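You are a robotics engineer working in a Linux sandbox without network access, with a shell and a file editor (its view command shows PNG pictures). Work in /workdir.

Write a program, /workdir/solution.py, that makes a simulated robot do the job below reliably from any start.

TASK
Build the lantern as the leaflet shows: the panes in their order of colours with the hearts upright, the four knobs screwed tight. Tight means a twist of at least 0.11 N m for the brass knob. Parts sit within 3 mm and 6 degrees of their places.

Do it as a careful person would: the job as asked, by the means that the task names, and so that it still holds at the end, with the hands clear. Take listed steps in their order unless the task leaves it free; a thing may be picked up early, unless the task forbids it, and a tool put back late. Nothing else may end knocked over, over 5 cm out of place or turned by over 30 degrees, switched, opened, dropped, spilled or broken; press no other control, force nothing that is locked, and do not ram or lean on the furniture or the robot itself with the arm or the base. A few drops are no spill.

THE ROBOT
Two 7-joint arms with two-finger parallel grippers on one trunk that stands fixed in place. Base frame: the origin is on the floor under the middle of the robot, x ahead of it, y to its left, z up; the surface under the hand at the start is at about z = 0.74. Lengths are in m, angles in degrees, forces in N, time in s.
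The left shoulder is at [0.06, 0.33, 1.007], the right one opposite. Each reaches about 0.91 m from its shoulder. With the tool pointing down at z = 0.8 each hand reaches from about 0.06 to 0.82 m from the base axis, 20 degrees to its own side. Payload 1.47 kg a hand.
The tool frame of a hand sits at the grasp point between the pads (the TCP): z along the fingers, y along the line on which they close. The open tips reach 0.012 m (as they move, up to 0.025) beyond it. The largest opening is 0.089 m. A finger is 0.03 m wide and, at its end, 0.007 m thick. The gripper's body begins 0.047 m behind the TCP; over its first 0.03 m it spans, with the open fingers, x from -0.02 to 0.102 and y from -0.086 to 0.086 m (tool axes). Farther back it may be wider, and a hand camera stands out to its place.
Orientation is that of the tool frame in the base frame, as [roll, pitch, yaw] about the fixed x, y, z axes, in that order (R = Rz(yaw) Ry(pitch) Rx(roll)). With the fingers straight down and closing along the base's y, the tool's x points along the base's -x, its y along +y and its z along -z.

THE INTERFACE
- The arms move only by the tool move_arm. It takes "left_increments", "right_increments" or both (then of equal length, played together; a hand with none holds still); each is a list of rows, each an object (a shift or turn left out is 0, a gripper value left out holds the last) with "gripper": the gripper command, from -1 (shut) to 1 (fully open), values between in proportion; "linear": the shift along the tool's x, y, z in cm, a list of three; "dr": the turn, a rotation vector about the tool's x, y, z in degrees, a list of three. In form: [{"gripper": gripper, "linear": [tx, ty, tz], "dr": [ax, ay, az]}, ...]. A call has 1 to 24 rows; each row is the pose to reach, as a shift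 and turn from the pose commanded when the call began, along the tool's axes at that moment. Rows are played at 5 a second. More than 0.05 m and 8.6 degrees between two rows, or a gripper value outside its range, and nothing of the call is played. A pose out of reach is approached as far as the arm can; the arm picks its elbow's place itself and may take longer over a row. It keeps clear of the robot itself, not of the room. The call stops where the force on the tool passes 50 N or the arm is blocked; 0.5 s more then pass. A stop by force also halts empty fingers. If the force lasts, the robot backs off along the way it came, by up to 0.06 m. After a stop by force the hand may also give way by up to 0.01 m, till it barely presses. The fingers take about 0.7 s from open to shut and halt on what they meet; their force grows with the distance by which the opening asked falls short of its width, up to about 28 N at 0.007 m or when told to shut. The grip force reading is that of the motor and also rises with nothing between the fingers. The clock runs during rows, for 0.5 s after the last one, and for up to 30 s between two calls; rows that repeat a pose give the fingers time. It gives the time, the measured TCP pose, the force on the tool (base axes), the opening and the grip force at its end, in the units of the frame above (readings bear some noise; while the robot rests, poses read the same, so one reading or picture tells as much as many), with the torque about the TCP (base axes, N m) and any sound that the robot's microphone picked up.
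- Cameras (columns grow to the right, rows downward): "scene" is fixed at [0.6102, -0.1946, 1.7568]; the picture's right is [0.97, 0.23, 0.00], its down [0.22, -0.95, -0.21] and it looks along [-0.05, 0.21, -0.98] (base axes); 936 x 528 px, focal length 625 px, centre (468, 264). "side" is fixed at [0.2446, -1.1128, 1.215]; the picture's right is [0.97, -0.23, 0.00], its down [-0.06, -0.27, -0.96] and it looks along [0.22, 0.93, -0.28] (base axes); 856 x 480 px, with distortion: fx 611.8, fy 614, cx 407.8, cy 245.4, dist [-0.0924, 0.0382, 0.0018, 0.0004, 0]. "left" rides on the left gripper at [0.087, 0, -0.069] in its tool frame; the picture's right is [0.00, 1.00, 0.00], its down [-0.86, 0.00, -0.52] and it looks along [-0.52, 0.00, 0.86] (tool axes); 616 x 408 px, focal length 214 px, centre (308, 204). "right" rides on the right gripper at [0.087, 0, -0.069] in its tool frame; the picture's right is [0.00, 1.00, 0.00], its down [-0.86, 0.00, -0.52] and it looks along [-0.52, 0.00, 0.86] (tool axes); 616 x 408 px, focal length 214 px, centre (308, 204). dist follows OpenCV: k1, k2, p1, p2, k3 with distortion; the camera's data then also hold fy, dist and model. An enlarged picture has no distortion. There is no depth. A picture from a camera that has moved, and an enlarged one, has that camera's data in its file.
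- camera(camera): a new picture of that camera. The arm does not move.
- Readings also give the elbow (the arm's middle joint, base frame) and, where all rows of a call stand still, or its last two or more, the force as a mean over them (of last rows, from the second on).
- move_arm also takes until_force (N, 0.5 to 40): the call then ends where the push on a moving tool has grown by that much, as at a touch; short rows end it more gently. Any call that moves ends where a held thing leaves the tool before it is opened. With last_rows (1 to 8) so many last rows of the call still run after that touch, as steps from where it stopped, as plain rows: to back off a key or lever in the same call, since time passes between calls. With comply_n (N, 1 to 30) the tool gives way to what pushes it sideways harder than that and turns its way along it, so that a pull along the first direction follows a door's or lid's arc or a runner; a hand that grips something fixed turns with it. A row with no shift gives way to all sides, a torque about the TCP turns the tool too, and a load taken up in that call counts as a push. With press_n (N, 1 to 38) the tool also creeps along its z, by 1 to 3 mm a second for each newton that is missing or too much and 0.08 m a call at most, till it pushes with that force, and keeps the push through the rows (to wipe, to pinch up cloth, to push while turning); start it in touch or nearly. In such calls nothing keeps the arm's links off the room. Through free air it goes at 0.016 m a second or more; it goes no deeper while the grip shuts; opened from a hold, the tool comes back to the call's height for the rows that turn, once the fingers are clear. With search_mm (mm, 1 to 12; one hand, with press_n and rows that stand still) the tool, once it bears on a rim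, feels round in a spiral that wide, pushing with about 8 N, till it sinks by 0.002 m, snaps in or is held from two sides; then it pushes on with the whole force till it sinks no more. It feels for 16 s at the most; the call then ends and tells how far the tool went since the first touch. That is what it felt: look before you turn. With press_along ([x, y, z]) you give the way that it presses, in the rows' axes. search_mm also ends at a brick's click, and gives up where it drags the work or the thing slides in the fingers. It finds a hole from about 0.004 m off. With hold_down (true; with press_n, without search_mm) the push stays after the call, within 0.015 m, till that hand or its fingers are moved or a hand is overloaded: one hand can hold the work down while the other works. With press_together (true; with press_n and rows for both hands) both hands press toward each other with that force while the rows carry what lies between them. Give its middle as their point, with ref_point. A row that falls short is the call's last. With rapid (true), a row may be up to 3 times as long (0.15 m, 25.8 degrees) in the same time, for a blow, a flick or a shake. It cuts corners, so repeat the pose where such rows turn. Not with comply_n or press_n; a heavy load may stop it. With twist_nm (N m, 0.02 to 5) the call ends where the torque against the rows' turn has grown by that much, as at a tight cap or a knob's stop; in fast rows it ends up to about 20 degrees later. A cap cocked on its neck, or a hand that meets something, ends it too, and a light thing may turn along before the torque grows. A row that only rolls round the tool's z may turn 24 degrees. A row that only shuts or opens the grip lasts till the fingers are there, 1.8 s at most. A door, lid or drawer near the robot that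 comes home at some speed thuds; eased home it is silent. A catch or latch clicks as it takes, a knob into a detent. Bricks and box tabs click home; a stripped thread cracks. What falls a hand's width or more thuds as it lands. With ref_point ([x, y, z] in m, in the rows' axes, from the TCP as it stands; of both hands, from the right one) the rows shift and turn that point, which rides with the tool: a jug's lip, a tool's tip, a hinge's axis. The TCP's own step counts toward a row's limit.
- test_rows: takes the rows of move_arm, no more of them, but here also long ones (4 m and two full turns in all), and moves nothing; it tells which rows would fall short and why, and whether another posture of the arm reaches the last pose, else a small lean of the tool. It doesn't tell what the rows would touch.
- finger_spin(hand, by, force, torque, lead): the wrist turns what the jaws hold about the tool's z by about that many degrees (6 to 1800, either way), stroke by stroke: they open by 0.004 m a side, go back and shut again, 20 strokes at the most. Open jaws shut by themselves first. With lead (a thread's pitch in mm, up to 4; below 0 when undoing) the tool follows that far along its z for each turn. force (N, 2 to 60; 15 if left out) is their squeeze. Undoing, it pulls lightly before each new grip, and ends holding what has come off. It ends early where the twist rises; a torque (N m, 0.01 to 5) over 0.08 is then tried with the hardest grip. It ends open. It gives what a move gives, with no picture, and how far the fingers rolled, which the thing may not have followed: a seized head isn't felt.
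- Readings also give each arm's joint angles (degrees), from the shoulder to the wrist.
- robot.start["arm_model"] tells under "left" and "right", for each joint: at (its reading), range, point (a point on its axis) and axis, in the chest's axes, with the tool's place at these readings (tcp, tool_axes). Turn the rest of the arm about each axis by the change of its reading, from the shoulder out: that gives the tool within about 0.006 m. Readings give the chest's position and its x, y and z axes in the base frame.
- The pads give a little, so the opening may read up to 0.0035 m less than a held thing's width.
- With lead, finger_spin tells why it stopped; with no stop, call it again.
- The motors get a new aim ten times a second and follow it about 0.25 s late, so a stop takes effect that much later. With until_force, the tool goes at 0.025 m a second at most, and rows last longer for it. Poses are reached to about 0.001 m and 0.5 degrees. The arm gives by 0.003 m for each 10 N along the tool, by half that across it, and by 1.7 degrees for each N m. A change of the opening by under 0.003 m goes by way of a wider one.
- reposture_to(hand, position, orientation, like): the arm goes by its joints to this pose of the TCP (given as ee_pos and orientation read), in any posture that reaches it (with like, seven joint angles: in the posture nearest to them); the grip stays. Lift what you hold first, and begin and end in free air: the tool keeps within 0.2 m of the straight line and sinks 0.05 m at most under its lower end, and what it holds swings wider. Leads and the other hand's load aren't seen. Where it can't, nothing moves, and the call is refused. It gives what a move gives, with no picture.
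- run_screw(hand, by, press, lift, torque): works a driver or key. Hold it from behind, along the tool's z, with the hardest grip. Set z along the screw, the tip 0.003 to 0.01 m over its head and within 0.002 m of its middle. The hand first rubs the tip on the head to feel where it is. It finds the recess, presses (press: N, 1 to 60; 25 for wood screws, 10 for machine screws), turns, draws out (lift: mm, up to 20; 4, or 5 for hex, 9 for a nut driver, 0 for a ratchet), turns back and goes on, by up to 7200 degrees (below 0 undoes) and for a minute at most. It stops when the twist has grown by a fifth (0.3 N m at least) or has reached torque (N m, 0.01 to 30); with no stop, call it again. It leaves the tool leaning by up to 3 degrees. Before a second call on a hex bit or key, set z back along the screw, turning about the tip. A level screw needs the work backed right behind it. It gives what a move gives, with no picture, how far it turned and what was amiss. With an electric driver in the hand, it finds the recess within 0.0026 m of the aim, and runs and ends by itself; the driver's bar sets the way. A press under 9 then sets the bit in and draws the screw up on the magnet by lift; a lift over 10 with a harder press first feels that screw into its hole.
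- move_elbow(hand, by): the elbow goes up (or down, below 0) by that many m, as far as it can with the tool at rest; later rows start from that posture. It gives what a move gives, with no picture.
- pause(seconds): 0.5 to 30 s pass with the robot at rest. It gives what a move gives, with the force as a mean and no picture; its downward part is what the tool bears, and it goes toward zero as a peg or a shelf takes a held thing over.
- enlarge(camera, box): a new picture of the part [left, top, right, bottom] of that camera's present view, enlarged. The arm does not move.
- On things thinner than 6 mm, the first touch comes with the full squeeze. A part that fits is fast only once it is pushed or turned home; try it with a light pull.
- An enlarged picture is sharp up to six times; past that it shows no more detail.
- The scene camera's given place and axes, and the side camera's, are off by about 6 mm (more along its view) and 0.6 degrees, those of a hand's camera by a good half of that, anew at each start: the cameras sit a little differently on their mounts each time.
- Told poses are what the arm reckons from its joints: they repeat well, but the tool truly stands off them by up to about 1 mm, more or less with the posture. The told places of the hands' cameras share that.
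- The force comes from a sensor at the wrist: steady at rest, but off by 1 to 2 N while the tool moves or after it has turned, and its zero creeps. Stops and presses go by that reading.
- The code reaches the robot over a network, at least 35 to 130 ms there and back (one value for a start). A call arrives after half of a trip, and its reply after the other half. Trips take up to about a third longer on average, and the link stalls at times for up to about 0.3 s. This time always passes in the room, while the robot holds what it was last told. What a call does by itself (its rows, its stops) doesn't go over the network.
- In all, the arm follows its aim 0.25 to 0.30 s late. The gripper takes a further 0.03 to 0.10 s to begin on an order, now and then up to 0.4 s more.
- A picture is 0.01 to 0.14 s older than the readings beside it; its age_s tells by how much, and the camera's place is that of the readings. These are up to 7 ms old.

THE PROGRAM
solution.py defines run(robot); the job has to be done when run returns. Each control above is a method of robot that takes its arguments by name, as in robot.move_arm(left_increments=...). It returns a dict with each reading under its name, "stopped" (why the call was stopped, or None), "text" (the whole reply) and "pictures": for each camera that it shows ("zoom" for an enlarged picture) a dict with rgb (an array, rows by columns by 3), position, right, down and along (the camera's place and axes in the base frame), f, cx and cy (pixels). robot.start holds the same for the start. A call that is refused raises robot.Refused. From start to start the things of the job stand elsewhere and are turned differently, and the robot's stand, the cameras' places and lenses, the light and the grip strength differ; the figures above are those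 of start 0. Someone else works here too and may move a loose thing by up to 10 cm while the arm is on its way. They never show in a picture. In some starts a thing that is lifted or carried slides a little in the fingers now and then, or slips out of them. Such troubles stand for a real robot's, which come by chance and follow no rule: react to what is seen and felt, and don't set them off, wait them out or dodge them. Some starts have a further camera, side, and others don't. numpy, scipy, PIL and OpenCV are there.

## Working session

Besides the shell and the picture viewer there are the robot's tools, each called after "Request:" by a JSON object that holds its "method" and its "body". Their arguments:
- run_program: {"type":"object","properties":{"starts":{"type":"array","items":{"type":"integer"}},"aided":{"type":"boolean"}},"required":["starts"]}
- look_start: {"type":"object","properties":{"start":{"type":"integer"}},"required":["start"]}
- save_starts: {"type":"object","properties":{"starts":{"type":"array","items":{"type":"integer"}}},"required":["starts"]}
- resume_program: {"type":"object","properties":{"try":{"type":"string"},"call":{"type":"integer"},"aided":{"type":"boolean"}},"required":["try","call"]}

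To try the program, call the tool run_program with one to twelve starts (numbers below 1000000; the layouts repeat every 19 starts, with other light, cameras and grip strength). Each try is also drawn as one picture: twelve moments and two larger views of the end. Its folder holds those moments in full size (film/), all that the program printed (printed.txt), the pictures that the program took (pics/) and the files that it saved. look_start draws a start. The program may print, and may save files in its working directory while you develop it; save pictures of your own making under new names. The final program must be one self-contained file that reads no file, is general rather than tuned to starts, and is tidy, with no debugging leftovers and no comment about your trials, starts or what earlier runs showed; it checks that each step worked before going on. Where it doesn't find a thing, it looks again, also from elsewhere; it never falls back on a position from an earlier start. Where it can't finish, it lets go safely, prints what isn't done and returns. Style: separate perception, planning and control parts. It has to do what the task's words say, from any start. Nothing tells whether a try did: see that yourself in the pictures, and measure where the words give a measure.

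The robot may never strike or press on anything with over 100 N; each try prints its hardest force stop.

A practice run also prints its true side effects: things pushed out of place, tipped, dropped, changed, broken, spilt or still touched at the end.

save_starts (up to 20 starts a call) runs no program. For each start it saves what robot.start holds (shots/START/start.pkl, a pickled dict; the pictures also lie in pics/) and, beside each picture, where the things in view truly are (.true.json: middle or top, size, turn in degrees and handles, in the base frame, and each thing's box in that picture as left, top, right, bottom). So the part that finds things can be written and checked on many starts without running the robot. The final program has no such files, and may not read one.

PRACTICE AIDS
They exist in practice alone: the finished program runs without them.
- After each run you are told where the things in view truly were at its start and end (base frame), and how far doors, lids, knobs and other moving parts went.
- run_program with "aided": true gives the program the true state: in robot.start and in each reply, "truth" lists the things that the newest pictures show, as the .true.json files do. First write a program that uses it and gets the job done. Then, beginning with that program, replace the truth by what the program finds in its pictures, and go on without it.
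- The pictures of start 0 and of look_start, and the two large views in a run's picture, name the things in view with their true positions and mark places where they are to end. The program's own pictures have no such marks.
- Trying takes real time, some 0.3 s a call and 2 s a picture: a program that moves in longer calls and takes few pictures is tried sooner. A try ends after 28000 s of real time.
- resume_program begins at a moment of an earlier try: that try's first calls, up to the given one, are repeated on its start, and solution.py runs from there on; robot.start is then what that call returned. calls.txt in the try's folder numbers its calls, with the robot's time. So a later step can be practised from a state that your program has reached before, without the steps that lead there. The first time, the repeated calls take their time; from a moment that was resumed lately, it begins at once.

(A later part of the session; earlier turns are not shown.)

```bash
cd /workdir && cat src/00_head.py src/10_models.py src/20_perception.py
```

```text
"""Build the lantern as its leaflet shows.

The steps: posts on the rods, tea light into the ring, the panes (blue, green, yellow, red), the roof frame, the
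four knobs. The file has these parts: geometry, models of the parts, perception, planning, control and the job.
Lengths are in metres and angles in degrees; a pose is a 4 x 4 matrix in the robot's base frame.
"""
import itertools
import math
from collections import namedtuple
from functools import cached_property

import cv2
import numpy as np
from scipy.optimize import least_squares
from scipy.spatial.transform import Rotation

MM = 0.001
TABLE_Z = 0.74
SIDES = ("left", "right")


class Trouble(Exception):
    """A step has not worked."""


# ======================================================================================================================
# Geometry
# ======================================================================================================================

def wrap(angle, period=360.0):
    return (angle + period / 2) % period - period / 2


def unit(vectors):
    return vectors / np.maximum(np.linalg.norm(vectors, axis=-1, keepdims=True), 1e-12)


def rigid(shift=(0, 0, 0), turn=(0, 0, 0)):
    """The pose with that position and that rotation vector."""
    pose = np.eye(4)
    pose[:3, :3] = cv2.Rodrigues(np.radians(np.asarray(turn, float)))[0]
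    pose[:3, 3] = shift
    return pose


def upright(x, y, z, yaw=0.0):
    return rigid((x, y, z), (0, 0, yaw))


def tool_down(position, yaw):
    """A tool pose with the fingers straight down and the camera's side toward yaw."""
    return upright(*position, yaw) @ np.diag([1.0, -1.0, -1.0, 1.0])


def inverse(pose):
    return np.linalg.inv(pose)


def apply(pose, points):
    return np.asarray(points, float) @ pose[:3, :3].T + pose[:3, 3]


def moved(pose, shift=(0, 0, 0), turn=(0, 0, 0), about=None):
    """The pose turned about a point (its own origin if none is given) and shifted, along the outer frame's axes."""
    about = pose[:3, 3] if about is None else np.asarray(about, float)
    return rigid(about + shift, turn) @ rigid(-about) @ pose


def raised(pose, by):
    return moved(pose, (0, 0, by))


def at_height(pose, z):
    return raised(pose, z - pose[2, 3])


def turn_of(pose):
    return Rotation.from_matrix(pose[:3, :3]).as_rotvec(degrees=True)


def bearing(vector):
    return math.degrees(math.atan2(vector[1], vector[0]))


def toward(yaw):
    return np.array([math.cos(math.radians(yaw)), math.sin(math.radians(yaw)), 0.0])


def lean_of(pose):
    """The level rotation vector by which the pose's z axis is off the vertical (upward or downward)."""
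    axis = pose[:3, 2] * (1 if pose[2, 2] >= 0 else -1)
    hinge = np.array([-axis[1], axis[0], 0.0])
    return unit(hinge) * math.degrees(math.atan2(np.linalg.norm(hinge), axis[2]))


def tilt_of(pose):
    return math.degrees(math.acos(np.clip(pose[2, 2], -1, 1)))


def yaw_of(pose):
    return bearing(moved(pose, turn=-lean_of(pose))[:3, 0])


def apart(first, second):
    """The level distance between two poses."""
    return float(np.linalg.norm(first[:2, 3] - second[:2, 3]))


def hull_of(points):
    return cv2.convexHull(np.asarray(points, np.float32).reshape(-1, 2))[:, 0]


def depth_inside(outline, points):
    """How far the points lie inside a convex outline."""
    sides, offsets = unit(np.roll(outline, -1, 0) - outline), np.asarray(points)[..., None, :2] - outline
    return (sides[:, 0] * offsets[..., 1] - sides[:, 1] * offsets[..., 0]).min(-1)
# ======================================================================================================================
# Models of the parts and of the gripper
# ======================================================================================================================

BASE_HALF, BASE_FLOOR, RING_RADIUS, RING_TOP = 61 * MM, 18 * MM, 24 * MM, 23.5 * MM
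ROD_OFFSET, ROD_TOP = 45 * MM, 133 * MM
POST_WIDTH, POST_HEIGHT = 20 * MM, 100 * MM
PANE_WIDTH, PANE_THICKNESS, PANE_HEIGHT = 77 * MM, 5 * MM, 99 * MM
ROOF_WINDOW, ROOF_THICKNESS = 30 * MM, 8 * MM
KNOB_WIDTH, KNOB_HEIGHT = 22 * MM, 26 * MM
LIGHT_WIDTH = 37.5 * MM
LEAFLET_SLOPE = 59
PEG_OFFSET = 30 * MM
PAD_GIVE = 3 * MM


def rectangle(half_x, half_y):
    return [(half_x, half_y), (-half_x, half_y), (-half_x, -half_y), (half_x, -half_y)]


def circle(centre, radius, corners):
    angles = np.arange(corners) * 2 * math.pi / corners
    return np.asarray(centre) + radius * np.column_stack([np.cos(angles), np.sin(angles)])


def box_corners(low, high):
    return np.array(list(itertools.product(*zip(low, high))), float)


class Shape:
    """What a thing looks like, in its own frame with z up from its foot. The builders take millimetres.

    edges: straight edges and chords of rims; rounds: convex turned pieces, whose outline depends on the view;
    blocks: boxes that make up its square pieces; core: points inside it that show its colour, the tint.
    """

    def __init__(self, name, tint, symmetry, foot=0.0):
        self.name, self.tint, self.symmetry, self.foot = name, tint, symmetry, foot * MM
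        self.edges, self.rounds, self.blocks, self.core = [], [], [], np.zeros((0, 3))

    def rim(self, corners, *heights):
        for z in heights:
            points = [np.array([x, y, z]) * MM for x, y in corners]
            self.edges += zip(points, points[1:] + points[:1])
        return self

    def prism(self, corners, low, high):
        self.edges += [(np.array([x, y, low]) * MM, np.array([x, y, high]) * MM) for x, y in corners]
        return self.rim(corners, low, high)

    def block(self, low, high):
        self.blocks.append((np.array(low) * MM, np.array(high) * MM))
        return self

    def frame(self, outer, inner, low, high):
        for near, far in ((-outer, -inner), (inner, outer)):
            self.block((near, -outer, low), (far, outer, high)).block((-outer, near, low), (outer, far, high))
        return self

    def turned(self, profile, centre=(0, 0), tinted=True):
        rings = [np.column_stack([circle(centre, radius, 48), np.full(48, z)]) for radius, z in profile]
        self.rounds.append((np.vstack(rings) * MM, tinted))
        return self

    def filled(self, places, heights):
        self.core = np.vstack([self.core, np.array([(x, y, z) for x, y in places for z in heights]) * MM])
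        return self

    @cached_property
    def bulk(self):
        """Boxes that hold all of it."""
        return self.blocks + [(points.min(0), points.max(0)) for points, _ in self.rounds]

    @cached_property
    def points(self):
        """Points that span it."""
        return np.vstack([box_corners(*block) for block in self.blocks] + [points for points, _ in self.rounds])

    @cached_property
    def corners(self):
        return box_corners(self.points.min(0), self.points.max(0))


def base_shape():
    shape = Shape("base", "wood", 90).prism(rectangle(61, 61), 3, 21).rim(rectangle(56, 56), 21)
    shape.block((-61, -61, 2), (61, 61, 18)).frame(61, 56, 2, 21)
    shape.rim(circle((0, 0), 24, 48), 23.5).rim(circle((0, 0), 20, 48), 23.5)
    for rod in rectangle(45, 45):
        shape.turned([(2.2, 18), (2.2, 125), (2.4, 131.8), (1.6, 133)], rod, tinted=False)
    return shape.filled([*circle((0, 0), 8, 12), *circle((0, 0), 36, 12), *circle((0, 0), 53, 12)], [18])


def post_shape():
    """The grooves face +x and +y."""
    section = [(10, 10), (3, 10), (3, 6), (-3, 6), (-3, 10), (-10, 10), (-10, -10), (10, -10), (10, -3), (6, -3),
               (6, 3), (10, 3)]
    shape = Shape("post", "wood", 360, foot=12).prism(section, 0, 100).rim(circle((0, 0), 3, 16), 0, 100)
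    for low, high in (((-10, -10), (6, 6)), ((-10, -10), (10, -3)), ((-10, -10), (-3, 10)), ((3, 3), (10, 10))):
        shape.block((*low, 0), (*high, 100))
    return shape.filled(rectangle(6.5, 6.5), range(20, 101, 20))


def notches_shape():
    """Only the mouths of a post's grooves in its top, which tell how it is turned."""
    shape = post_shape()
    shape.edges = [(np.array([*first, 100]) * MM, np.array([*second, 100]) * MM)
                   for notch in ([(3, 10), (3, 6), (-3, 6), (-3, 10)], [(10, 3), (6, 3), (6, -3), (10, -3)])
                   for first, second in zip(notch, notch[1:])]
    return shape


def plain_shape(like, half_x, half_y, height):
    """A post or a pane as a mere box, which looks the same however it has fallen."""
    shape = Shape(like.name, like.tint, 180).prism(rectangle(half_x, half_y), 0, height)
    shape.block((-half_x, -half_y, 0), (half_x, half_y, height))
    return shape.filled([(-0.7 * half_x, 0), (0.7 * half_x, 0)], np.linspace(8, height - 8, 6))


def full_stand_shape():
    """The four posts on their stand."""
    shape = Shape("posts", "wood", 90)
    for x, y in rectangle(30, 30):
        shape.prism([(x + dx, y + dy) for dx, dy in rectangle(10, 10)], 12, 112)
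        shape.block((x - 10, y - 10, 12), (x + 10, y + 10, 112)).filled([(x, y)], [40, 75, 110])
    return shape


def stand_shape():
    shape = Shape("post stand", None, 90).block((-50, -50, 0), (50, 50, 12))
    for x, y in rectangle(30, 30):
        shape.block((x - 3, y - 3, 12), (x + 3, y + 3, 34))
    return shape


def pane_shape(colour):
    shape = Shape(f"{colour} pane", colour, 180, foot=10).prism(rectangle(38.5, 2.5), 0, 99)
    return shape.block((-38.5, -2.5, 0), (38.5, 2.5, 99)).filled([(x, 0) for x in range(-33, 34, 6)], [85, 92, 98])


def roof_shape():
    shape = Shape("roof frame", "wood", 90, foot=20).frame(61, 30, 0, 8)
    shape.prism(rectangle(61, 61), 0, 8).prism(rectangle(30, 30), 0, 8)
    for hole in rectangle(45, 45):
        shape.rim(circle(hole, 3.25, 12), 8)
    return shape.filled([*circle((0, 0), 50, 12), *rectangle(55, 55), *rectangle(36, 36)], [8])


def knob_shape():
    shape = Shape("knob", "brass", 0).turned([(9, 0), (9, 9)]).turned([(9, 9), (11, 11), (11, 20), (8, 24.3), (4, 26)])
    shape.turned([(8.8, 0)], tinted=False).turned([(2.9, -0.1)], tinted=False)
    return shape.filled(circle((0, 0), 7, 8), [12, 20])


def light_shape():
    shape = Shape("tea light", "white", 0).turned([(19, 0), (19, 18), (18, 19.5)], tinted=False)
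    shape.turned([(3, 20), (4.5, 26), (1, 38)], tinted=False).turned([(18.8, 0)], tinted=False)
    return shape.filled(circle((0, 0), 14, 16), [19])


def leaflet_shape():
    """The sheet with its ruled panels; x runs up the sheet from the middle of its lower edge."""
    shape = Shape("leaflet", "white", 360, foot=5).block((-2, -211, -60), (298, 211, 0))
    for low, high, right, left in ((-2, 298, -211, 211), (5, 266.5, -201.5, 201.5), (92, 179.5, -201.5, 201.5),
                                   (92, 266.5, -101, 101), (5, 92, -51.5, 101), (9, 78, -161, -92)):
        shape.rim([(low, right), (high, right), (high, left), (low, left)], 0)
    return shape.filled(list(itertools.product((20, 110, 195), (-190, -80, -10, 90, 190))), [0])


BASE, POST, ROOF, KNOB, LIGHT = base_shape(), post_shape(), roof_shape(), knob_shape(), light_shape()
NOTCHES, FULL_STAND, LEAFLET = notches_shape(), full_stand_shape(), leaflet_shape()
PANES = {colour: pane_shape(colour) for colour in ("blue", "green", "yellow", "red")}
PLAIN = {POST: plain_shape(POST, 10, 10, 100), **{pane: plain_shape(pane, 38.5, 2.5, 99) for pane in PANES.values()}}
STAND = stand_shape()
RACK = Shape("pane rack", None, 180).block((-30, -85, 0), (30, 85, 28))
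REST = Shape("roof rest", None, 90).block((-50, -50, 0), (50, 50, 20))


def tip_reach(opening):
    """How far the fingertips stand beyond the TCP: the fingers swing on links 55 mm long."""
    return math.sqrt(0.055 ** 2 - (opening / 2 - 0.009) ** 2) - 0.030


def gripper_shape(opening):
    """The gripper in the tool frame: fingers, their links, the body, the wrist and the box on its back."""
    shape = Shape("gripper", None, 360)
    tip, inner = tip_reach(opening) / MM, opening / 2 / MM
    for half_x, near, far, low, high in ((15, inner, inner + 7, tip - 11, tip), (16, inner, inner + 15, tip - 40, tip - 10),
                                         (16, inner, inner + 22, tip - 55, tip - 36), (9, inner, inner + 52, -85, tip - 46)):
        shape.block((-half_x, near, low), (half_x, far, high)).block((-half_x, -far, low), (half_x, -near, high))
    shape.block((-28, -53, -80), (28, 53, -46)).block((-34, -53, -115), (34, 53, -80))
    shape.block((-39, -53, -170), (39, 53, -115)).block((-50, -53, -290), (50, 53, -170))
    return shape.block((-62, -18, -128), (-30, 18, -84))


HAND_CAMERA = Shape("hand camera", None, 360).block((70, -17, -110), (115, 17, -66)).block((30, -8, -135), (75, 8, -95))


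class Thing:
    """A shape at a pose, with how well the pictures bear that out (0 to 1)."""

    def __init__(self, shape, pose, support=0.0):
        self.shape, self.pose, self.support = shape, pose, support

    @property
    def corners(self):
        return apply(self.pose, self.shape.corners)

    @property
    def middle(self):
        return self.corners.mean(0)

    @property
    def heights(self):
        return apply(self.pose, self.shape.points)[:, 2]

    @property
    def stands(self):
        return tilt_of(self.pose) < (4 if self.shape is ROOF else 8)

    def carried(self, motion):
        return Thing(self.shape, motion @ self.pose, self.support)

    def flipped(self):
        """A post, a pane or the roof frame end over end, filling the same space."""
        axis = unit(np.array([1.0, self.shape is POST, 0]))
        return Thing(self.shape, self.pose @ rigid((0, 0, self.shape.corners[-1, 2]), 180 * axis), self.support)


def hand_at(tool, opening):
    return [Thing(gripper_shape(opening), tool), Thing(HAND_CAMERA, tool)]


def lowest_of(things):
    return min(thing.heights.min() for thing in things)
# ======================================================================================================================
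# Perception: fitting the models' edges to pictures
# ======================================================================================================================

DIRECTIONS = 8


def ramp(values, zero, one):
    return np.clip((values - zero) / (one - zero), 0, 1)


# How much a pixel looks like each material, from its log ratios red/green and green/blue (both zero for the table)
# and its brightness (about one for the table).
TINTS = {
    "wood": lambda rg, gb, lit: (np.maximum(ramp(rg, 0.1, 0.21), ramp(rg - gb, 0.04, 0.11) * ramp(rg, 0.02, 0.08))
                                 * ramp(rg - gb, 0.5, 0.3) * ramp(gb, 0.7, 0.5) * ramp(lit, 0.72, 0.52)),
    "brass": lambda rg, gb, lit: np.maximum(ramp(gb, 0.4, 0.7) * ramp(rg, 0.05, 0.16),
                                            ramp(gb, 0.08, 0.15) * ramp(abs(rg), 0.12, 0.07) * ramp(lit, 1.06, 1.14)),
    "yellow": lambda rg, gb, lit: ramp(gb - rg, 0.2, 0.4) * ramp(rg, -0.08, -0.01) * ramp(rg, 0.36, 0.24),
    "red": lambda rg, gb, lit: ramp(rg - gb, 0.2, 0.4) * ramp(rg, 0.1, 0.25),
    "green": lambda rg, gb, lit: ramp(rg, -0.04, -0.15) * ramp(gb - 0.4 * rg, -0.06, 0.03),
< truncated lines 372-451 >
..., 90)), []
            for red, green, blue in map(cv2.split, np.array_split(colour, 16)):
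                ratios = np.log(red / green), np.log(green / blue), green / bright
                strips.append(np.array([255 * rule(*ratios) for rule in TINTS.values()], np.uint8))
            return dict(zip(TINTS, np.concatenate(strips, axis=1)))
        return self.cached("tints", make)[name]

    def tint_at(self, name, pixels):
        return self.read(self.tint(name), pixels) / 255

    def toned(self, curve):
        image = cv2.LUT(self.rgb, curve(np.arange(256, dtype=np.float32)))
        return cv2.GaussianBlur(image, (0, 0), 0.8, image)

    @property
    def soft(self):
        return self.cached("soft", lambda: self.toned(lambda level: np.sqrt(level + 5)))

    @property
    def light(self):
        """The picture in linear light, where a blurred edge stays in its true place."""
        return self.cached("light", lambda: self.toned(lambda level: (level / 16) ** 2.2))

    @property
    def edges(self):
        """Thinned edge strength (0 to 255), the edge normals' angle, and the least slope that counts as an edge."""
        def make():
            slope, angle = steepest(self.soft)
            floor = max(0.1, 2.5 * float(np.median(slope[::3, ::3])))
            strength = 255 * ramp(slope, 0.7 * floor, 2.5 * floor) * crests(slope, angle)
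            return strength.astype(np.uint8), (np.degrees(angle) % 180 + 0.5).astype(np.uint8), floor
        return self.cached("edges", make)

    def edge_layers(self, slack):
        """For each direction, how strong an edge of that direction lies within about slack pixels."""
        if self.cache.get("slack") != slack:
            strength, angle, _ = self.edges
            layers = self.cached("layers", lambda: np.zeros((*angle.shape, DIRECTIONS), np.uint8))
            for index in range(DIRECTIONS):
                share = ramp(np.abs(wrap(np.arange(256) - index * 180 / DIRECTIONS, 180)), 24, 15)
                aligned = cv2.multiply(strength, cv2.LUT(angle, (255 * share).astype(np.uint8)), scale=1 / 255)
                layers[..., index] = spread(aligned, slack)
            self.cache["slack"] = slack
        return self.cache["layers"]


def steepest(image):
    """The slope of a colour image and the angle in which it is steepest."""
    even = odd = 0
    for channel in range(3):
        across, down = (cv2.Sobel(image[..., channel], -1, *order, scale=1 / 8) for order in ((1, 0), (0, 1)))
        even += across ** 2 - down ** 2
        odd += 2 * across * down
    return np.sqrt(np.hypot(even, odd)), np.arctan2(odd, even) / 2


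def crests(slope, angle):
    rows, columns = np.indices(slope.shape, dtype=np.float32, sparse=True)
    ahead, behind = (cv2.remap(slope, columns + way * np.cos(angle), rows + way * np.sin(angle), cv2.INTER_LINEAR)
                     for way in (1, -1))
    return (slope >= ahead) & (slope >= behind)


def spread(image, slack):
    wide = cv2.dilate(image, cv2.getStructuringElement(cv2.MORPH_ELLIPSE, (2 * slack + 1,) * 2))
    return cv2.GaussianBlur(wide, (0, 0), 0.5 * slack)


def level_grid(centre, half, step, z=0.0):
    xs, ys = (np.arange(-math.ceil(extent / step), math.ceil(extent / step) + 1) * step for extent in half)
    return np.stack(np.meshgrid(centre[0] + xs, centre[1] + ys, [z], indexing="ij"), -1).reshape(-1, 3)


def behind_boxes(points, eye, boxes, margin):
    """Which points the boxes, grown by the margin, hide from the eye."""
    rays = eye - points
    rays[np.abs(rays) < 1e-9] = 1e-9
    hidden = np.zeros(len(points), bool)
    for low, high in boxes:
        first, second = (low - margin - points) / rays, (high + margin - points) / rays
        enter, leave = np.minimum(first, second).max(1), np.maximum(first, second).min(1)
        hidden |= (leave > np.maximum(enter, 0)) & (enter < 1)
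    return hidden


def hidden_by(view, points, things):
    hidden = np.zeros(len(points), bool)
    for thing in things:
        into = inverse(thing.pose)
        hidden |= behind_boxes(apply(into, points), apply(into, view.eye), thing.shape.bulk, 0.4 * MM)
    return hidden


class Outline:
    """Points along those edges of a thing that a view shows, in the thing's frame, with their normals in the picture."""

    def __init__(self, view, thing, others=(), spacing=4.0):
        shape, eye = thing.shape, apply(inverse(thing.pose), view.eye)
        project = lambda points: view.project(apply(thing.pose, points))
        pieces = [(np.array(shape.edges).reshape(-1, 2, 3), True, math.inf)]
        hulls = []
        for points, tinted in shape.rounds:
            pixels = project(points).astype(np.float32)
            order = cv2.convexHull(pixels, returnPoints=False)[:, 0]
            distance = np.linalg.norm(points.mean(0) - eye)
            pieces.append((np.stack([points[order], points[np.roll(order, -1)]], 1), tinted, distance))
            hulls.append((pixels[order], distance))
        ends = np.vstack([piece[0] for piece in pieces])
        tinted, distance = (np.concatenate([np.full(len(piece[0]), piece[k]) for piece in pieces]) for k in (1, 2))

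        drawn = project(ends[:, 1]) - project(ends[:, 0])
        lengths = np.linalg.norm(drawn, axis=1) / spacing
        counts = np.clip(np.rint(lengths), 1, 80).astype(int)
        edge = np.repeat(np.arange(len(ends)), counts)
        share = (np.arange(len(edge)) - (np.cumsum(counts) - counts)[edge] + 0.5) / counts[edge]
        points = ends[edge, 0] + share[:, None] * (ends[edge, 1] - ends[edge, 0])
        weights, pixels = np.minimum(lengths / counts, 1.5)[edge], project(points)

        seen = ~behind_boxes(points, eye, shape.blocks, -0.05 * MM)
        for hull, hull_distance in hulls:
            sides, offsets = np.roll(hull, -1, 0) - hull, pixels[:, None] - hull
            inside = (sides[:, 0] * offsets[..., 1] - sides[:, 1] * offsets[..., 0] > 0).all(1)
            seen &= ~(inside & (distance[edge] > hull_distance))
        whole = weights[seen].sum()
        seen &= view.shows(pixels)
        blockers = [other for other in [*others, *view.screens] if other is not thing]
        seen[seen] = ~hidden_by(view, apply(thing.pose, points[seen]), blockers)

        self.points, self.pixels, self.weights, self.tinted = points[seen], pixels[seen], weights[seen], tinted[edge][seen]
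        self.normals = unit(drawn[edge][seen])[:, ::-1] * (1, -1)
        self.share_seen = self.weights.sum() / max(whole, 1e-9)


def trace(view, outline, tint, reach):
    """Look across each outline point for an edge: its offset in pixels and how far it is to be trusted (0 to 1)."""
    if not len(outline.points):
        return np.zeros(0), np.zeros(0)
    steps = np.arange(-math.ceil(reach) - 3, math.ceil(reach) + 3.1, 0.5)
    lines = outline.pixels[:, None] + outline.normals[:, None] * steps[:, None]
    along = outline.normals[:, None, ::-1] * (1, -1)

    def sample(image):
        return sum(cv2.remap(image, (lines + shift * along).astype(np.float32), None, cv2.INTER_CUBIC,
                             borderMode=cv2.BORDER_REPLICATE) / 3 for shift in (-1.5, 0, 1.5))

    slope, rise = (np.linalg.norm(np.roll(colour, -1, 1) - np.roll(colour, 1, 1), axis=2)
                   for colour in (sample(view.soft), sample(view.light)))
    before, after, own = np.roll(rise, 1, 1), np.roll(rise, -1, 1), sample(view.tint(tint)) / 255
    inner, outer = np.roll(own, 5, 1), np.roll(own, -5, 1)
    gate = ramp(np.maximum(inner, outer), -0.2, 0.6) * (0.7 + 0.3 * np.minimum(np.abs(inner - outer), 1))
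    gate[~outline.tinted] = 0.8
    floor = view.edges[2]
    trust = (rise >= before) * (rise > after) * ramp(slope, 0.6 * floor, 1.8 * floor) * gate
    trust *= (0.6 + 0.4 * slope / (slope + 0.7)) * (np.abs(steps) <= reach)
    best = (np.arange(len(lines)), (trust * np.exp(-(steps / reach) ** 2)).argmax(1))
    bend = np.minimum(before[best] - 2 * rise[best] + after[best], -1e-6)
    return steps[best[1]] + np.clip(0.25 * (before[best] - after[best]) / bend, -0.3, 0.3), trust[best]


def adjust(stage, spreads, others=(), reach=3 * MM):
    """Find the values for which the things lie on the edges in their views.

    stage(values) gives the views and the things; spreads are the values' likely sizes, zero for a fixed one.
    """
    spreads = np.asarray(spreads, float)
    free = np.flatnonzero(spreads)
    basis, state = np.diag(spreads)[free], np.zeros(len(free))
    for shrink in (1, 0.7, 0.45, 0.3, 0.15, 0):
        views, things = stage(state @ basis)
        marks = []
        for (v, view), (t, thing) in itertools.product(enumerate(views), enumerate(things)):
            pixel = view.pixel_size(thing.middle)
            width = min(max(shrink * reach / pixel, 0.5 * MM / pixel, 2.0), 40)
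            outline = Outline(view, thing, [*things, *others])
            offsets, trust = trace(view, outline, thing.shape.tint, width)
            noise = 3 * math.hypot(0.3, 0.1 * MM / pixel)
            marks.append((v, t, outline, offsets, trust ** 2 * outline.weights / noise ** 2, np.full(len(trust), width / 3)))

        def misses(at):
            views, things = stage(at @ basis)
            return np.concatenate([
                ((views[v].project(apply(things[t].pose, line.points)) - line.pixels) * line.normals).sum(1) - offsets
                for v, t, line, offsets, _, _ in marks])

        miss = misses(state)
        slopes = np.column_stack([(misses(state + 0.01 * axis) - miss) / 0.01 for axis in np.eye(len(free))])
        weights, scale = (np.concatenate([mark[k] for mark in marks]) for k in (4, 5))
        change = np.zeros(len(free))
        for softness in (3, 2, 1, 1, 1):
            weighted = slopes.T * weights / (1 + ((miss + slopes @ change) / (softness * scale)) ** 2) ** 2
            change = -np.linalg.solve(weighted @ slopes + np.eye(len(free)), weighted @ miss + state)
        state = state + change
    return state @ basis


def support(view, thing, others=()):
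    """How well the view bears the thing out, by its edges and its colour: 0 to 1."""
    outline = Outline(view, thing, others)
    core = apply(thing.pose, thing.shape.core)
    blockers = [other for other in [*others, *view.screens] if other is not thing]
    core = view.project(core[~hidden_by(view, core, blockers)])
    core = core[view.shows(core)]
    if outline.weights.sum() < 4:
        return 0.0
    _, trust = trace(view, outline, thing.shape.tint, max(1.5, 0.5 * MM / view.pixel_size(thing.middle)))
    colour = view.tint_at(thing.shape.tint, core).mean() if len(core) else 0.5
    edges = np.average(ramp(trust, 0.1, 0.55), weights=outline.weights)
    return float(edges * ramp(colour, 0.05, 0.5) * ramp(outline.share_seen, 0.05, 0.3))


def fit(views, things, spreads, others=(), frame=None, reach=3 * MM):
    """Move the things as one onto their edges. The spreads are shifts and turns along the frame's axes."""
    frame = upright(*things[0].pose[:3, 3]) if frame is None else frame
    back = inverse(frame)

    def stage(values):
        motion = frame @ rigid(values[:3], values[3:]) @ back
        return views, [thing.carried(motion) for thing in things]

    fitted = stage(adjust(stage, spreads, others, reach))[1]
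    for thing in fitted:
        thing.support = max(support(view, thing, [*fitted, *others]) for view in views)
    return fitted


def resting(shape, height=0.5 * MM, tilt=0.0):
    """Spreads for a thing that stands or lies on something level."""
    return 10 * MM, 10 * MM, height, tilt, tilt, 10 if shape.symmetry else 0


def standing(shape, yaws=None):
    """The poses over the origin in which the thing stands upright where it is kept."""
    if yaws is None:
        radius = np.linalg.norm(shape.corners[0, :2])
        yaws = np.arange(0, shape.symmetry or 1, 15 if radius < 0.02 else 5)
    return [upright(0, 0, TABLE_Z + shape.foot, yaw) for yaw in yaws]


def search(view, shape, stances, places, step, others=(), keep=4, spreads=None):
    """Try each stance at each place, a grid of that step. Returns the best few things, fitted, the best first."""
    core, hits = shape.core[::max(1, len(shape.core) // 12)], []
    middle = np.mean([apply(stance, core).mean(0) for stance in stances], axis=0)
    places = places[view.shows(view.project(places + middle))]
    places = places[~hidden_by(view, places + middle, others)]
    if not len(places):
        return []
    pixel = view.pixel_size(places.mean(0) + middle)
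    slack = int(np.clip(round(0.8 * step / pixel), 1, 16))
    layers, gate = view.edge_layers(slack), spread(view.tint(shape.tint), slack + 2)
    cells = np.unique(np.floor(places / (0.12 * pixel * view.focal)), axis=0, return_inverse=True)[1].ravel()
    spacing = max(4.0, np.linalg.norm(np.ptp(shape.corners, axis=0)) / pixel / 25)
    for stance in stances:
        colour = view.tint_at(shape.tint, view.project(places[:, None] + apply(stance, core))).mean(1)
        for cell in np.unique(cells[colour > 0.3]):
            chosen = (cells == cell) & (colour > 0.3)
            outline = Outline(view, Thing(shape, moved(stance, places[chosen].mean(0))), others, spacing)
            if outline.share_seen < 0.2:
                continue
            pixels = view.project(places[chosen][:, None] + apply(stance, outline.points))
            index = np.clip(np.rint(pixels).astype(np.int32), 0, view.size - 1)
            angles = np.arctan2(outline.normals[:, 1], outline.normals[:, 0])
            found = layers[index[..., 1], index[..., 0], np.rint(angles * DIRECTIONS / math.pi).astype(int) % DIRECTIONS]
            found = found * np.where(outline.tinted, 0.3 + 0.7 / 255 * gate[index[..., 1], index[..., 0]], 1)
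            scores = found @ outline.weights / outline.weights.sum() * ramp(colour[chosen], 0, 0.7)
            hits += [(scores[k], moved(stance, places[chosen][k])) for k in np.argsort(-scores)[:4 * keep]]

    picked = []
    for _, pose in sorted(hits, key=lambda hit: -hit[0])[:1500]:
        if len(picked) < keep and not any(alike(shape, pose, other, 2.5 * step) for other in picked):
            picked.append(pose)
    spreads = resting(shape) if spreads is None else spreads
    things = [fit([view], [Thing(shape, pose)], spreads, others, reach=1.3 * step)[0] for pose in picked]
    return sorted(things, key=lambda thing: -thing.support)


def alike(shape, first, second, distance):
    if apart(first, second) > distance:
        return False
    change = first[:3, :3].T @ second[:3, :3]
    return change[2, 2] > 0.9 and (not shape.symmetry or abs(wrap(bearing(change[:, 0]), shape.symmetry)) < 25)


def distinct(things, least_support, gap):
    """The well supported things that keep that gap from better ones."""
    kept = []
    for thing in things:
        if thing.support >= least_support and all(np.linalg.norm(thing.middle - k.middle) > gap for k in kept):
            kept.append(thing)
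    return kept
```

```bash
cd /workdir && sed -n 18,105p src/20_perception.py; cat src/25_finding.py src/27_cameras.py
```

```text
                                            ramp(gb, 0.08, 0.15) * ramp(abs(rg), 0.12, 0.07) * ramp(lit, 1.06, 1.14)),
    "yellow": lambda rg, gb, lit: ramp(gb - rg, 0.2, 0.4) * ramp(rg, -0.08, -0.01) * ramp(rg, 0.36, 0.24),
    "red": lambda rg, gb, lit: ramp(rg - gb, 0.2, 0.4) * ramp(rg, 0.1, 0.25),
    "green": lambda rg, gb, lit: ramp(rg, -0.04, -0.15) * ramp(gb - 0.4 * rg, -0.06, 0.03),
    "blue": lambda rg, gb, lit: ramp(rg, -0.03, -0.12) * ramp(gb, -0.15, -0.3),
    "white": lambda rg, gb, lit: ramp(gb, 0.0, -0.04) * ramp(gb, -0.25, -0.17) * ramp(abs(rg), 0.15, 0.09) * ramp(lit, 0.4, 0.6),
    "table": lambda rg, gb, lit: ramp(abs(gb - 0.03), 0.15, 0.1) * ramp(abs(rg), 0.11, 0.07) * ramp(lit, 0.25, 0.4),
}


def told_pose(picture):
    pose = rigid(picture["position"])
    axes = np.column_stack([picture["right"], picture["down"], picture["along"]])
    pose[:3, :3] = Rotation.from_matrix(axes).as_matrix()
    return pose


class View:
    """A picture with its camera's pose. white is the table's colour in it; screens are things that block the view."""

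    def __init__(self, picture, pose, white=None, screens=(), cache=None):
        self.picture, self.pose, self.screens = picture, pose, list(screens)
        self.rgb = np.ascontiguousarray(picture["rgb"], np.uint8)
        self.size = np.array(self.rgb.shape[1::-1])
        self.focal, self.centre = picture["f"], np.array([picture["cx"], picture["cy"]]) - 0.5
        self.white = self.table_colour() if white is None else white
        self.cache = {} if cache is None else cache

    def remounted(self, change):
        """The same picture, with the camera moved by that pose in its own frame."""
        return View(self.picture, self.pose @ change, self.white, self.screens, self.cache)

    def without(self, things, table):
        """The same picture, blind to the colours of those things and of what lies around the table's outline."""
        mask = np.zeros(self.rgb.shape[:2], np.uint8)
        places = table_places(table, 10 * MM) + (0, 0, TABLE_Z)
        pixels = np.clip(self.project(places[depth_inside(table, places) > 0]), -self.size, 2 * self.size)
        cv2.fillConvexPoly(mask, hull_of(pixels).astype(np.int32), 1)
        for thing in things:
            for low, high in thing.shape.bulk:
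                pixels = self.project(apply(thing.pose, box_corners(low - 2 * MM, high + 2 * MM)))
                cv2.fillConvexPoly(mask, hull_of(pixels).astype(np.int32), 0)
        cache = {"tints": {name: self.tint(name) * mask for name in TINTS}, "soft": self.soft, "edges": self.edges}
        return View(self.picture, self.pose, self.white, self.screens, cache)

    @property
    def eye(self):
        return self.pose[:3, 3]

    def project(self, points):
        local = (points - self.eye) @ self.pose[:3, :3]
        return local[..., :2] / np.maximum(local[..., 2:], 0.01) * self.focal + self.centre

    def pixel_size(self, point):
        return max((point - self.eye) @ self.pose[:3, 2], 0.01) / self.focal

    def shows(self, pixels, border=3):
        return ((pixels >= border) & (pixels < self.size - 1 - border)).all(-1)

    def read(self, image, pixels):
        index = np.clip(np.rint(pixels).astype(np.int32), 0, self.size - 1)
        return image[index[..., 1], index[..., 0]]

    def table_colour(self):
        """The cast of the bright pixels on the table in front of the robot."""
        pixels = self.project(level_grid((0.56, 0.05), (0.12, 0.3), 5 * MM, TABLE_Z))
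        colours = self.read(cv2.blur(self.rgb, (3, 3)), pixels[self.shows(pixels)]).astype(float) + 1
        if len(colours) < 50:
            return np.ones(3)
        colours = colours[colours.sum(1) > 0.7 * np.percentile(colours.sum(1), 80)]
        unclipped = colours[colours.max(1) < 250]
        colours = unclipped if len(unclipped) > 50 else colours
        return np.median(colours / colours[:, 1:2], axis=0)

    def cached(self, key, make):
        if key not in self.cache:
            self.cache[key] = make()
        return self.cache[key]

    def tint(self, name):
        """How much each pixel looks like that material, from 0 to 255."""
        def make():
            colour = cv2.GaussianBlur(self.rgb / self.white.astype(np.float32), (0, 0), 1.0) + 8
            bright, strips = np.float32(np.percentile(colour[::4, ::4, 1], 90)), []
            for red, green, blue in map(cv2.split, np.array_split(colour, 16)):
                ratios = np.log(red / green), np.log(green / blue), green / bright
                strips.append(np.array([255 * rule(*ratios) for rule in TINTS.values()], np.uint8))
            return dict(zip(TINTS, np.concatenate(strips, axis=1)))
# ======================================================================================================================
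# Perception: finding the things
# ======================================================================================================================

WORK_AREA = (0.64, 0.08), (0.30, 0.54)
TABLE_DEPTH = 0.49
LIKELY, SURE = 0.45, 0.62
UNBOUND = (10 * MM, 10 * MM, 10 * MM, 10, 10, 10)


def table_outline(view):
    """The corners of the table top, from the front strip of what has its colour.

    Walls of that colour lie behind it, and the robot's grey foot is darker.
    """
    step = 4 * MM
    places = level_grid(*WORK_AREA, step, TABLE_Z)
    pixels = view.project(places)
    bare = (view.tint_at("table", pixels) > 0.5) & view.shows(pixels)
    bare = bare.reshape(len(np.unique(places[:, 0])), -1).astype(np.uint8)
    count, labels = cv2.connectedComponents(cv2.morphologyEx(bare, cv2.MORPH_OPEN, np.ones((4, 4), np.uint8)))
    labels = labels.ravel()
    sizes = np.bincount(labels, labels > 0, count)
    levels = np.bincount(labels, view.read(view.rgb, pixels)[:, 1], count) / np.maximum(sizes, 1)
    chosen = ((sizes * step ** 2 > 0.004) & (levels > 0.6 * levels[sizes.argmax()]))[labels]
    if not chosen.any():
        raise Trouble("the table was not found")
    points = places[chosen, :2]
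    hull = hull_of(points)
    sides = np.roll(hull, -1, 0) - hull
    along = -unit(sides[sides[:, 1].argmin()])
    back = np.array([along[1], -along[0]])
    front = (points @ back).min()
    right, left = np.percentile(points[points @ back < front + 0.15] @ along, (0, 100))
    corners = ((front, right), (front + TABLE_DEPTH, right), (front + TABLE_DEPTH, left), (front, left))
    return np.array([depth * back + width * along for depth, width in corners])


def footprint(thing):
    return hull_of(thing.corners[:, :2])


def table_places(outline, step, taken=()):
    places = level_grid(*WORK_AREA, step)
    places = places[depth_inside(outline, places) > -10 * MM]
    for thing in taken:
        places = places[depth_inside(footprint(thing), places) < 0]
    return places


def places_near(pose, radius, step):
    return level_grid(pose[:2, 3], (radius, radius), step)


def turned_like(thing, pose):
    """The thing in that one of its like-looking turns which is nearest to the pose's."""
    off = bearing((thing.pose[:3, :3].T @ pose[:3, :3])[:, 0])
    turn = off - wrap(off, thing.shape.symmetry) if thing.shape.symmetry else off
    return Thing(thing.shape, thing.pose @ upright(0, 0, 0, turn), thing.support)


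def best_of(things, least_support):
    best = max(things, key=lambda thing: thing.support, default=None)
    return best if best is not None and best.support >= least_support else None


def find_base_roughly(view, places, step, depth_doubt):
    """The base as a camera sees it whose own place is still in doubt, and so at a free height."""
    spreads = resting(BASE, depth_doubt, 0.5)
    found = search(view, BASE, standing(BASE), places, step, keep=3, spreads=spreads)
    sight = lambda thing: unit(thing.middle - view.eye)
    tries = [Thing(BASE, moved(thing.pose, share * depth_doubt * sight(thing))) for thing in found[:2]
             for share in (-1.5, -0.7, 0, 0.7, 1.5)]
    return best_of([fit([view], [thing], spreads)[0] for thing in tries], LIKELY)


def calibrate(views, sightings, mount_spreads, base, base_spread):
    """The change of a camera's mount, and the base on the table, that agree with the base as sighted in each view."""
    spreads = np.array([*mount_spreads, base_spread, base_spread, 1000 * base_spread])
    base = upright(*base.pose[:2, 3], TABLE_Z, yaw_of(base.pose))
    targets = [view.project(turned_like(thing, base).corners) for view, thing in zip(views, sightings)]

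    def stage(values):
        thing = Thing(BASE, moved(base, (*values[6:8], 0), (0, 0, values[8])))
        return [view.remounted(rigid(values[:3], values[3:6])) for view in views], [thing]

    def misses(scaled):
        shifted, (thing,) = stage(scaled * spreads)
        return np.concatenate([scaled, *((view.project(thing.corners) - target).ravel()
                                         for view, target in zip(shifted, targets))])

    values = least_squares(misses, np.zeros(len(spreads))).x * spreads
    values = values + adjust(lambda more: stage(values + more), spreads, reach=1.5 * MM)
    shifted, (thing,) = stage(values)
    thing.support = min(support(view, thing) for view in shifted)
    return rigid(values[:3], values[3:6]), thing


def find_leaflet(view, outline):
    slope = rigid(turn=(0, -LEAFLET_SLOPE, 0))
    stances = [stance @ slope for stance in standing(LEAFLET, np.arange(-30, 31, 2))]
    return best_of(search(view, LEAFLET, stances, table_places(outline, 6 * MM), 6 * MM, keep=3,
                          spreads=resting(LEAFLET, 3 * MM, 1.0)), 0.3)


def find_standing(view, shape, places, step, others, count):
    """The likely places of the things of one shape that stand as they are kept, the likeliest first."""
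    stances = standing(shape, np.arange(0, 90, 15) if shape is POST else None)
    found = search(view, shape, stances, places, step, others, 2 + 3 * count, resting(shape, 1.5 * MM))
    if shape is POST:
        found = sorted((with_grooves([view], post, others) for post in distinct(found, 0.3, 8 * MM)),
                       key=lambda post: -post.support)
    return distinct(found, LIKELY, 20 * MM)


def with_grooves(views, post, others, spreads=resting(POST)):
    """The post, turned by quarter turns till its grooves are where the views show them."""
    def merit(thing):
        return sum(support(view, thing, others) + support(view, Thing(NOTCHES, thing.pose), others) for view in views)

    turns = [Thing(POST, post.pose @ upright(0, 0, 0, turn)) for turn in (0, 90, 180, 270)]
    return max((fit(views, [thing], spreads, others, reach=1.5 * MM)[0] for thing in turns), key=merit)


def find_tumbled(view, shape, places, step, floor, others, keep):
    """Likely poses of a thing that may stand, lean or lie at about the floor's height, the likeliest first."""
    plain, stances = PLAIN.get(shape, shape), []
    tilts = (0, 15, 35, 55, 75, 90) if shape.symmetry else (0, 25, 90, 135, 180)
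    for tilt, roll in itertools.product(tilts, (0, 45) if shape is POST else (0, 90)[:1 + (shape in PANES.values())]):
        tipping = rigid(turn=(tilt, 0, 0)) @ rigid(turn=(0, 0, roll) if shape is POST else (0, roll, 0))
        for yaw in range(0, 360 if tilt % 180 else plain.symmetry + 1, 8 if shape.symmetry else 20):
            if tilt < 60 or not roll:
                tipped = Thing(plain, upright(0, 0, 0, yaw) @ tipping)
                stances.append(moved(tipped.pose, (*-tipped.middle[:2], floor - tipped.heights.min())))
    found = search(view, plain, stances, places, step, others, keep, UNBOUND)
    return [Thing(shape, thing.pose, thing.support) for thing in found]


def pin_down(views, thing, others):
    """The thing in whatever pose the views agree on near its believed place; None if they show none."""
    shape, options = thing.shape, []
    places, floor = level_grid(thing.middle, (28 * MM, 28 * MM), 4 * MM), max(thing.heights.min(), TABLE_Z + 6 * MM)
    for start in [thing, *(hit for view in views for hit in find_tumbled(view, shape, places, 4 * MM, floor, others, 8))]:
        option = Thing(PLAIN.get(shape, shape), start.pose)
        for reach in (8 * MM, 4 * MM, 2 * MM):
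            option = fit(views, [option], UNBOUND, others, upright(*option.middle), reach)[0]
        if option.heights.min() > TABLE_Z - 8 * MM:
            options.append(Thing(shape, option.pose, np.mean([support(view, option, others) for view in views])))
    best = best_of(options, 0.55)
    if best and shape.symmetry and not top_end_up(views, best):
        best = best.flipped()
    return with_grooves(views, best, others, np.array(UNBOUND) / 10) if best and shape is POST else best


def top_end_up(views, thing):
    """Whether the thing's z axis points to its top end. A pane's top is where the lobes of its heart are."""
    facing = lambda view: abs(unit(view.eye - thing.middle) @ thing.pose[:3, 1])
    view = max(views, key=facing)
    if thing.shape not in PANES.values() or facing(view) < 0.3:
        return thing.pose[2, 2] > 0

    def colours(points):
        both = np.array([(way * x, 0, z) for x, z in points for way in (1, -1)]) * MM
        return unit(view.read(view.soft, view.project(apply(thing.pose, both))))

    lobes, heart = [(15, 60), (17, 57), (11, 63), (14, 62)], colours([(4, 46), (4, 54)]).mean(0)
    unlike = [np.linalg.norm(colours(points) - heart) for points in (lobes, [(x, 99 - z) for x, z in lobes])]
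    return unlike[0] < unlike[1]


def rack_under(panes):
    middle = np.mean([pane.pose[:2, 3] for pane in panes], axis=0)
    return Thing(RACK, upright(*middle, TABLE_Z, yaw_of(panes[0].pose)))


def refind(view, thing, others, radius):
    """The thing, standing as it is believed to, within the radius of its believed place; None if it isn't there."""
    shape = thing.shape
    step = max(2 * MM, 4 * view.pixel_size(thing.middle), radius / 30)
    yaws = np.arange(0, 90, 15) if shape is POST else None
    stances = [upright(0, 0, thing.pose[2, 3], yaw_of(stance) + yaw_of(thing.pose)) for stance in standing(shape, yaws)]
    spreads = resting(shape, MM, 1.0)
    found = search(view, shape, stances, places_near(thing.pose, radius, step), step, others, 4, spreads)
    found = found[:2] + fit([view], [thing], spreads, others, reach=4 * MM)
    if shape is POST:
        found = [with_grooves([view], post, others, spreads) for post in found]
    best = best_of(found, SURE)
    return best and turned_like(best, thing.pose)


def fit_lantern(view, lantern, others):
    """The lantern's parts, moved as one to where the view shows them; None if it doesn't show them near there."""
    for reach in (4 * MM, 10 * MM, 20 * MM):
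        fitted = fit([view], lantern, resting(BASE, 0.7 * MM, 0.1), others, reach=reach)
        fitted = fit([view], fitted, resting(BASE, 0.3 * MM), others, reach=1.5 * MM)
        lengths = np.array([Outline(view, thing, [*fitted, *others]).weights.sum() for thing in fitted])
        if lengths @ [thing.support for thing in fitted] > SURE * (lengths.sum() + 10):
            return fitted
    return None


def find_lantern(view, lantern, places):
    """The lantern's parts, wherever on the table they now stand."""
    fitted = fit_lantern(view, lantern, [])
    if not fitted:
        top = [thing for thing in lantern if thing.shape in (BASE, ROOF)][-1]
        stances = [at_height(stance, top.pose[2, 3]) for stance in standing(top.shape)]
        for option in search(view, top.shape, stances, places, 5 * MM, keep=6):
            motion = turned_like(option, top.pose).pose @ inverse(top.pose)
            fitted = fitted or fit_lantern(view, [thing.carried(motion) for thing in lantern], [])
    return on_table(fitted) if fitted else lantern


def on_table(lantern):
    """The lantern's parts without the view's error in height and tilt."""
    base = lantern[0].pose
    return [thing.carried(upright(*base[:2, 3], TABLE_Z, yaw_of(base)) @ inverse(base)) for thing in lantern]


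def fit_in_hand(view, gripped, tool, others):
    """Where a held thing truly is that was gripped in that pose. Between flat pads it may slide down and pivot."""
    shape, pads = gripped.shape, tool @ rigid((0, 0, 15 * MM))
    shifts, play = ((-3, 0, 3), 1.3 * MM) if shape in PANES.values() else ((0,), 0.7 * MM)

    def tried(drop, shift, pivot=0):
        spreads = (play, 0.7 * MM, 2 * MM, 2.0 if shape is ROOF else 0.2, 3.0 if pivot else 0.5, 0.4 * bool(shape.symmetry))
        start = pads @ rigid((shift * MM, 0, 0), (0, pivot, 0)) @ inverse(pads) @ raised(gripped.pose, -drop * MM)
        held = fit([view], [Thing(shape, start)], spreads, others, pads, 3.5 * MM)[0]
        change = inverse(gripped.pose) @ held.pose
        doubt = 0.04 * ramp(np.abs(change[:3, 3]), 2 * MM, 6 * MM).sum() + 0.15 * ramp(tilt_of(change), 1, 5)
        return held_support(view, held, others) - doubt, held

    drops = range(-4, 33, 4) if shape.corners[-1, 2] > 50 * MM else range(-3, 16, 3)
    rated = [tried(drop, shift) for drop in drops for shift in shifts]
    if max(merit for merit, _ in rated) < 0.42:
        rated += [tried(drop, 0, pivot) for drop in drops[1::2] for pivot in (-30, -20, -12, -5, 5, 12, 20, 30)]
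    return max(rated, key=lambda option: option[0])[1]


def edge_support(view, thing, outline, part):
    """How well the view bears out a part of the thing's outline: 0 to 1."""
    trust = trace(view, outline, thing.shape.tint, max(1.5, 0.5 * MM / view.pixel_size(thing.middle)))[1]
    return float(ramp(trust[part], 0.1, 0.7) @ outline.weights[part] / (outline.weights[part].sum() + 2))


def held_support(view, thing, others):
    """The support of a held thing by its edges. Those that lie level in the picture show a slide, and count half."""
    outline = Outline(view, thing, others, spacing=2.0)
    level = np.abs(outline.normals[:, 1]) > 0.7
    return (edge_support(view, thing, outline, level) + edge_support(view, thing, outline, ~level)) / 2


def sits_in_place(view, part, others, felt):
    """Whether the view shows the part at its pose. If it wasn't felt to bear there, its top has to show clearly too."""
    seen = fit([view], [part], resting(part.shape, 2 * MM, 1.0), others)[0]
    off, outline = seen.middle - part.middle, Outline(view, seen, others, spacing=2.0)
    top = outline.points[:, 2] > (0.99 * part.shape.corners[-1, 2] if part.shape.blocks else 0)
    return (seen.support > SURE and abs(off[2]) < 2.3 * MM and np.linalg.norm(off[:2]) < 3 * MM
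            and (felt or edge_support(view, seen, outline, top) > SURE))


def post_turn(view, post, others):
    """By how much a post is turned on its rod."""
    top, spreads = raised(post.pose, POST_HEIGHT), (0.6 * MM, 0.6 * MM, 0, 0.4, 0.4, 5)
    options = [fit([view], [Thing(POST, post.pose @ upright(0, 0, 0, turn))], spreads, others, top, 2 * MM)[0]
               for turn in (0, 8, -8, 18, -18, 30, -30)]
    return wrap(yaw_of((best_of(options, options[0].support + 0.08) or options[0]).pose) - yaw_of(post.pose))


def find_grooves(view, lantern, pane_pose, others):
    """The upper ends of the bottoms of the two grooves for a pane at that pose, the one nearer the camera first."""
    ends = []
    for post in sorted((thing for thing in lantern if thing.shape is POST), key=lambda p: apart(p.pose, pane_pose))[:2]:
        top = raised(post.pose, POST_HEIGHT)
        rest = [thing for thing in [*lantern, *others] if thing is not post]
        seen = fit([view], [post], (0.6 * MM, 0.6 * MM, 0, 0.4, 0.4, 3), rest, top, 1.5 * MM)[0]
        bottoms = apply(seen.pose, [(6 * MM, 0, POST_HEIGHT), (0, 6 * MM, POST_HEIGHT)])
        ends.append(min(bottoms, key=lambda point: np.linalg.norm(point - pane_pose[:3, 3])))
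    return sorted(ends, key=lambda point: np.linalg.norm(point - view.eye))
# ======================================================================================================================
# Perception: the cameras
# ======================================================================================================================

class SceneCamera:
    """The fixed camera over the table. mount is what has been learnt about the error of its told pose."""

    MOUNT_SPREADS = (6 * MM, 6 * MM, 15 * MM, 0.6, 0.6, 0.6)

    def __init__(self, link):
        self.link, self.mount = link, np.eye(4)

    def view(self, times=3):
        """The work area, enlarged tile by tile."""
        whole = self.link.call("camera", camera="scene")["pictures"]["scene"]
        coarse = View(whole, told_pose(whole) @ self.mount)
        tile = coarse.size // times
        rgb = cv2.resize(whole["rgb"], None, fx=times, fy=times, interpolation=cv2.INTER_CUBIC)
        pixels = coarse.project(level_grid(*WORK_AREA, 20 * MM, TABLE_Z))
        for corner in np.unique(pixels[coarse.shows(pixels)] // tile, axis=0).astype(int) * tile:
            part = self.link.call("enlarge", camera="scene", box=[*corner.tolist(), *(corner + tile).tolist()])
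            part = part["pictures"]["zoom"]
            scale = times * whole["f"] / part["f"]
            shift = [times * whole[key] - 0.5 - scale * (part[key] - 0.5) for key in ("cx", "cy")]
            cv2.warpAffine(part["rgb"], np.column_stack([scale * np.eye(2), shift]), rgb.shape[1::-1], rgb,
                           cv2.INTER_NEAREST, cv2.BORDER_TRANSPARENT)
        (left, top), (right, bottom) = (times * np.clip([pixels.min(0) - 30, pixels.max(0) + 30], 0, coarse.size)).astype(int)
        return View({"rgb": rgb[top:bottom, left:right].copy(), "f": times * whole["f"], "cx": times * whole["cx"] - left,
                     "cy": times * whole["cy"] - top}, coarse.pose)


class HandCamera:
    """The camera on a hand. Its place is reckoned from the tool's reading, so that seen and commanded places agree."""

    MOUNT_SPREADS = (4 * MM, 4 * MM, 6 * MM, 0.4, 0.4, 0.4)

    def __init__(self, link, hand):
        self.link, self.hand = link, hand
        self.mount, self.white = np.eye(4), None
        self.whole = link.call("camera", camera=hand.side)["pictures"][hand.side]
        self.seat = inverse(hand.pose) @ told_pose(self.whole)

    def foreseen(self, tool, opening):
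        """A view, good for its geometry alone, as it would be from that tool pose."""
        return View(self.whole, tool @ self.seat @ self.mount, np.ones(3), [Thing(gripper_shape(opening), tool)])

    def view(self, things=(), margin=0.0):
        """A new picture, enlarged to just show the things with that margin; the whole one if none are given."""
        if things:
            box = self.box_around(np.vstack([thing.corners for thing in things]), margin)
            picture = self.link.call("enlarge", camera=self.hand.side, box=box)["pictures"]["zoom"]
        else:
            picture = self.link.call("camera", camera=self.hand.side)["pictures"][self.hand.side]
        pose, tool = told_pose(picture), self.hand.pose
        pose[:3, 3] = (tool @ self.seat)[:3, 3]
        return View(picture, pose @ self.mount, self.white, [Thing(gripper_shape(self.hand.opening + PAD_GIVE), tool)])

    def box_around(self, points, margin):
        view = self.foreseen(self.hand.pose, 0.0)
        spread_out = points[:, None] + [(*corner, 0) for corner in rectangle(margin, margin)]
        pixels = np.clip(view.project(spread_out).reshape(-1, 2), 0, view.size)
        size = view.size * np.clip((np.ptp(pixels, axis=0) / view.size).max(), 1 / 5, 1)
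        corner = np.clip((pixels.min(0) + pixels.max(0) - size) / 2, 0, view.size - size)
        return np.rint([*corner, *(corner + size)]).astype(int).tolist()
```

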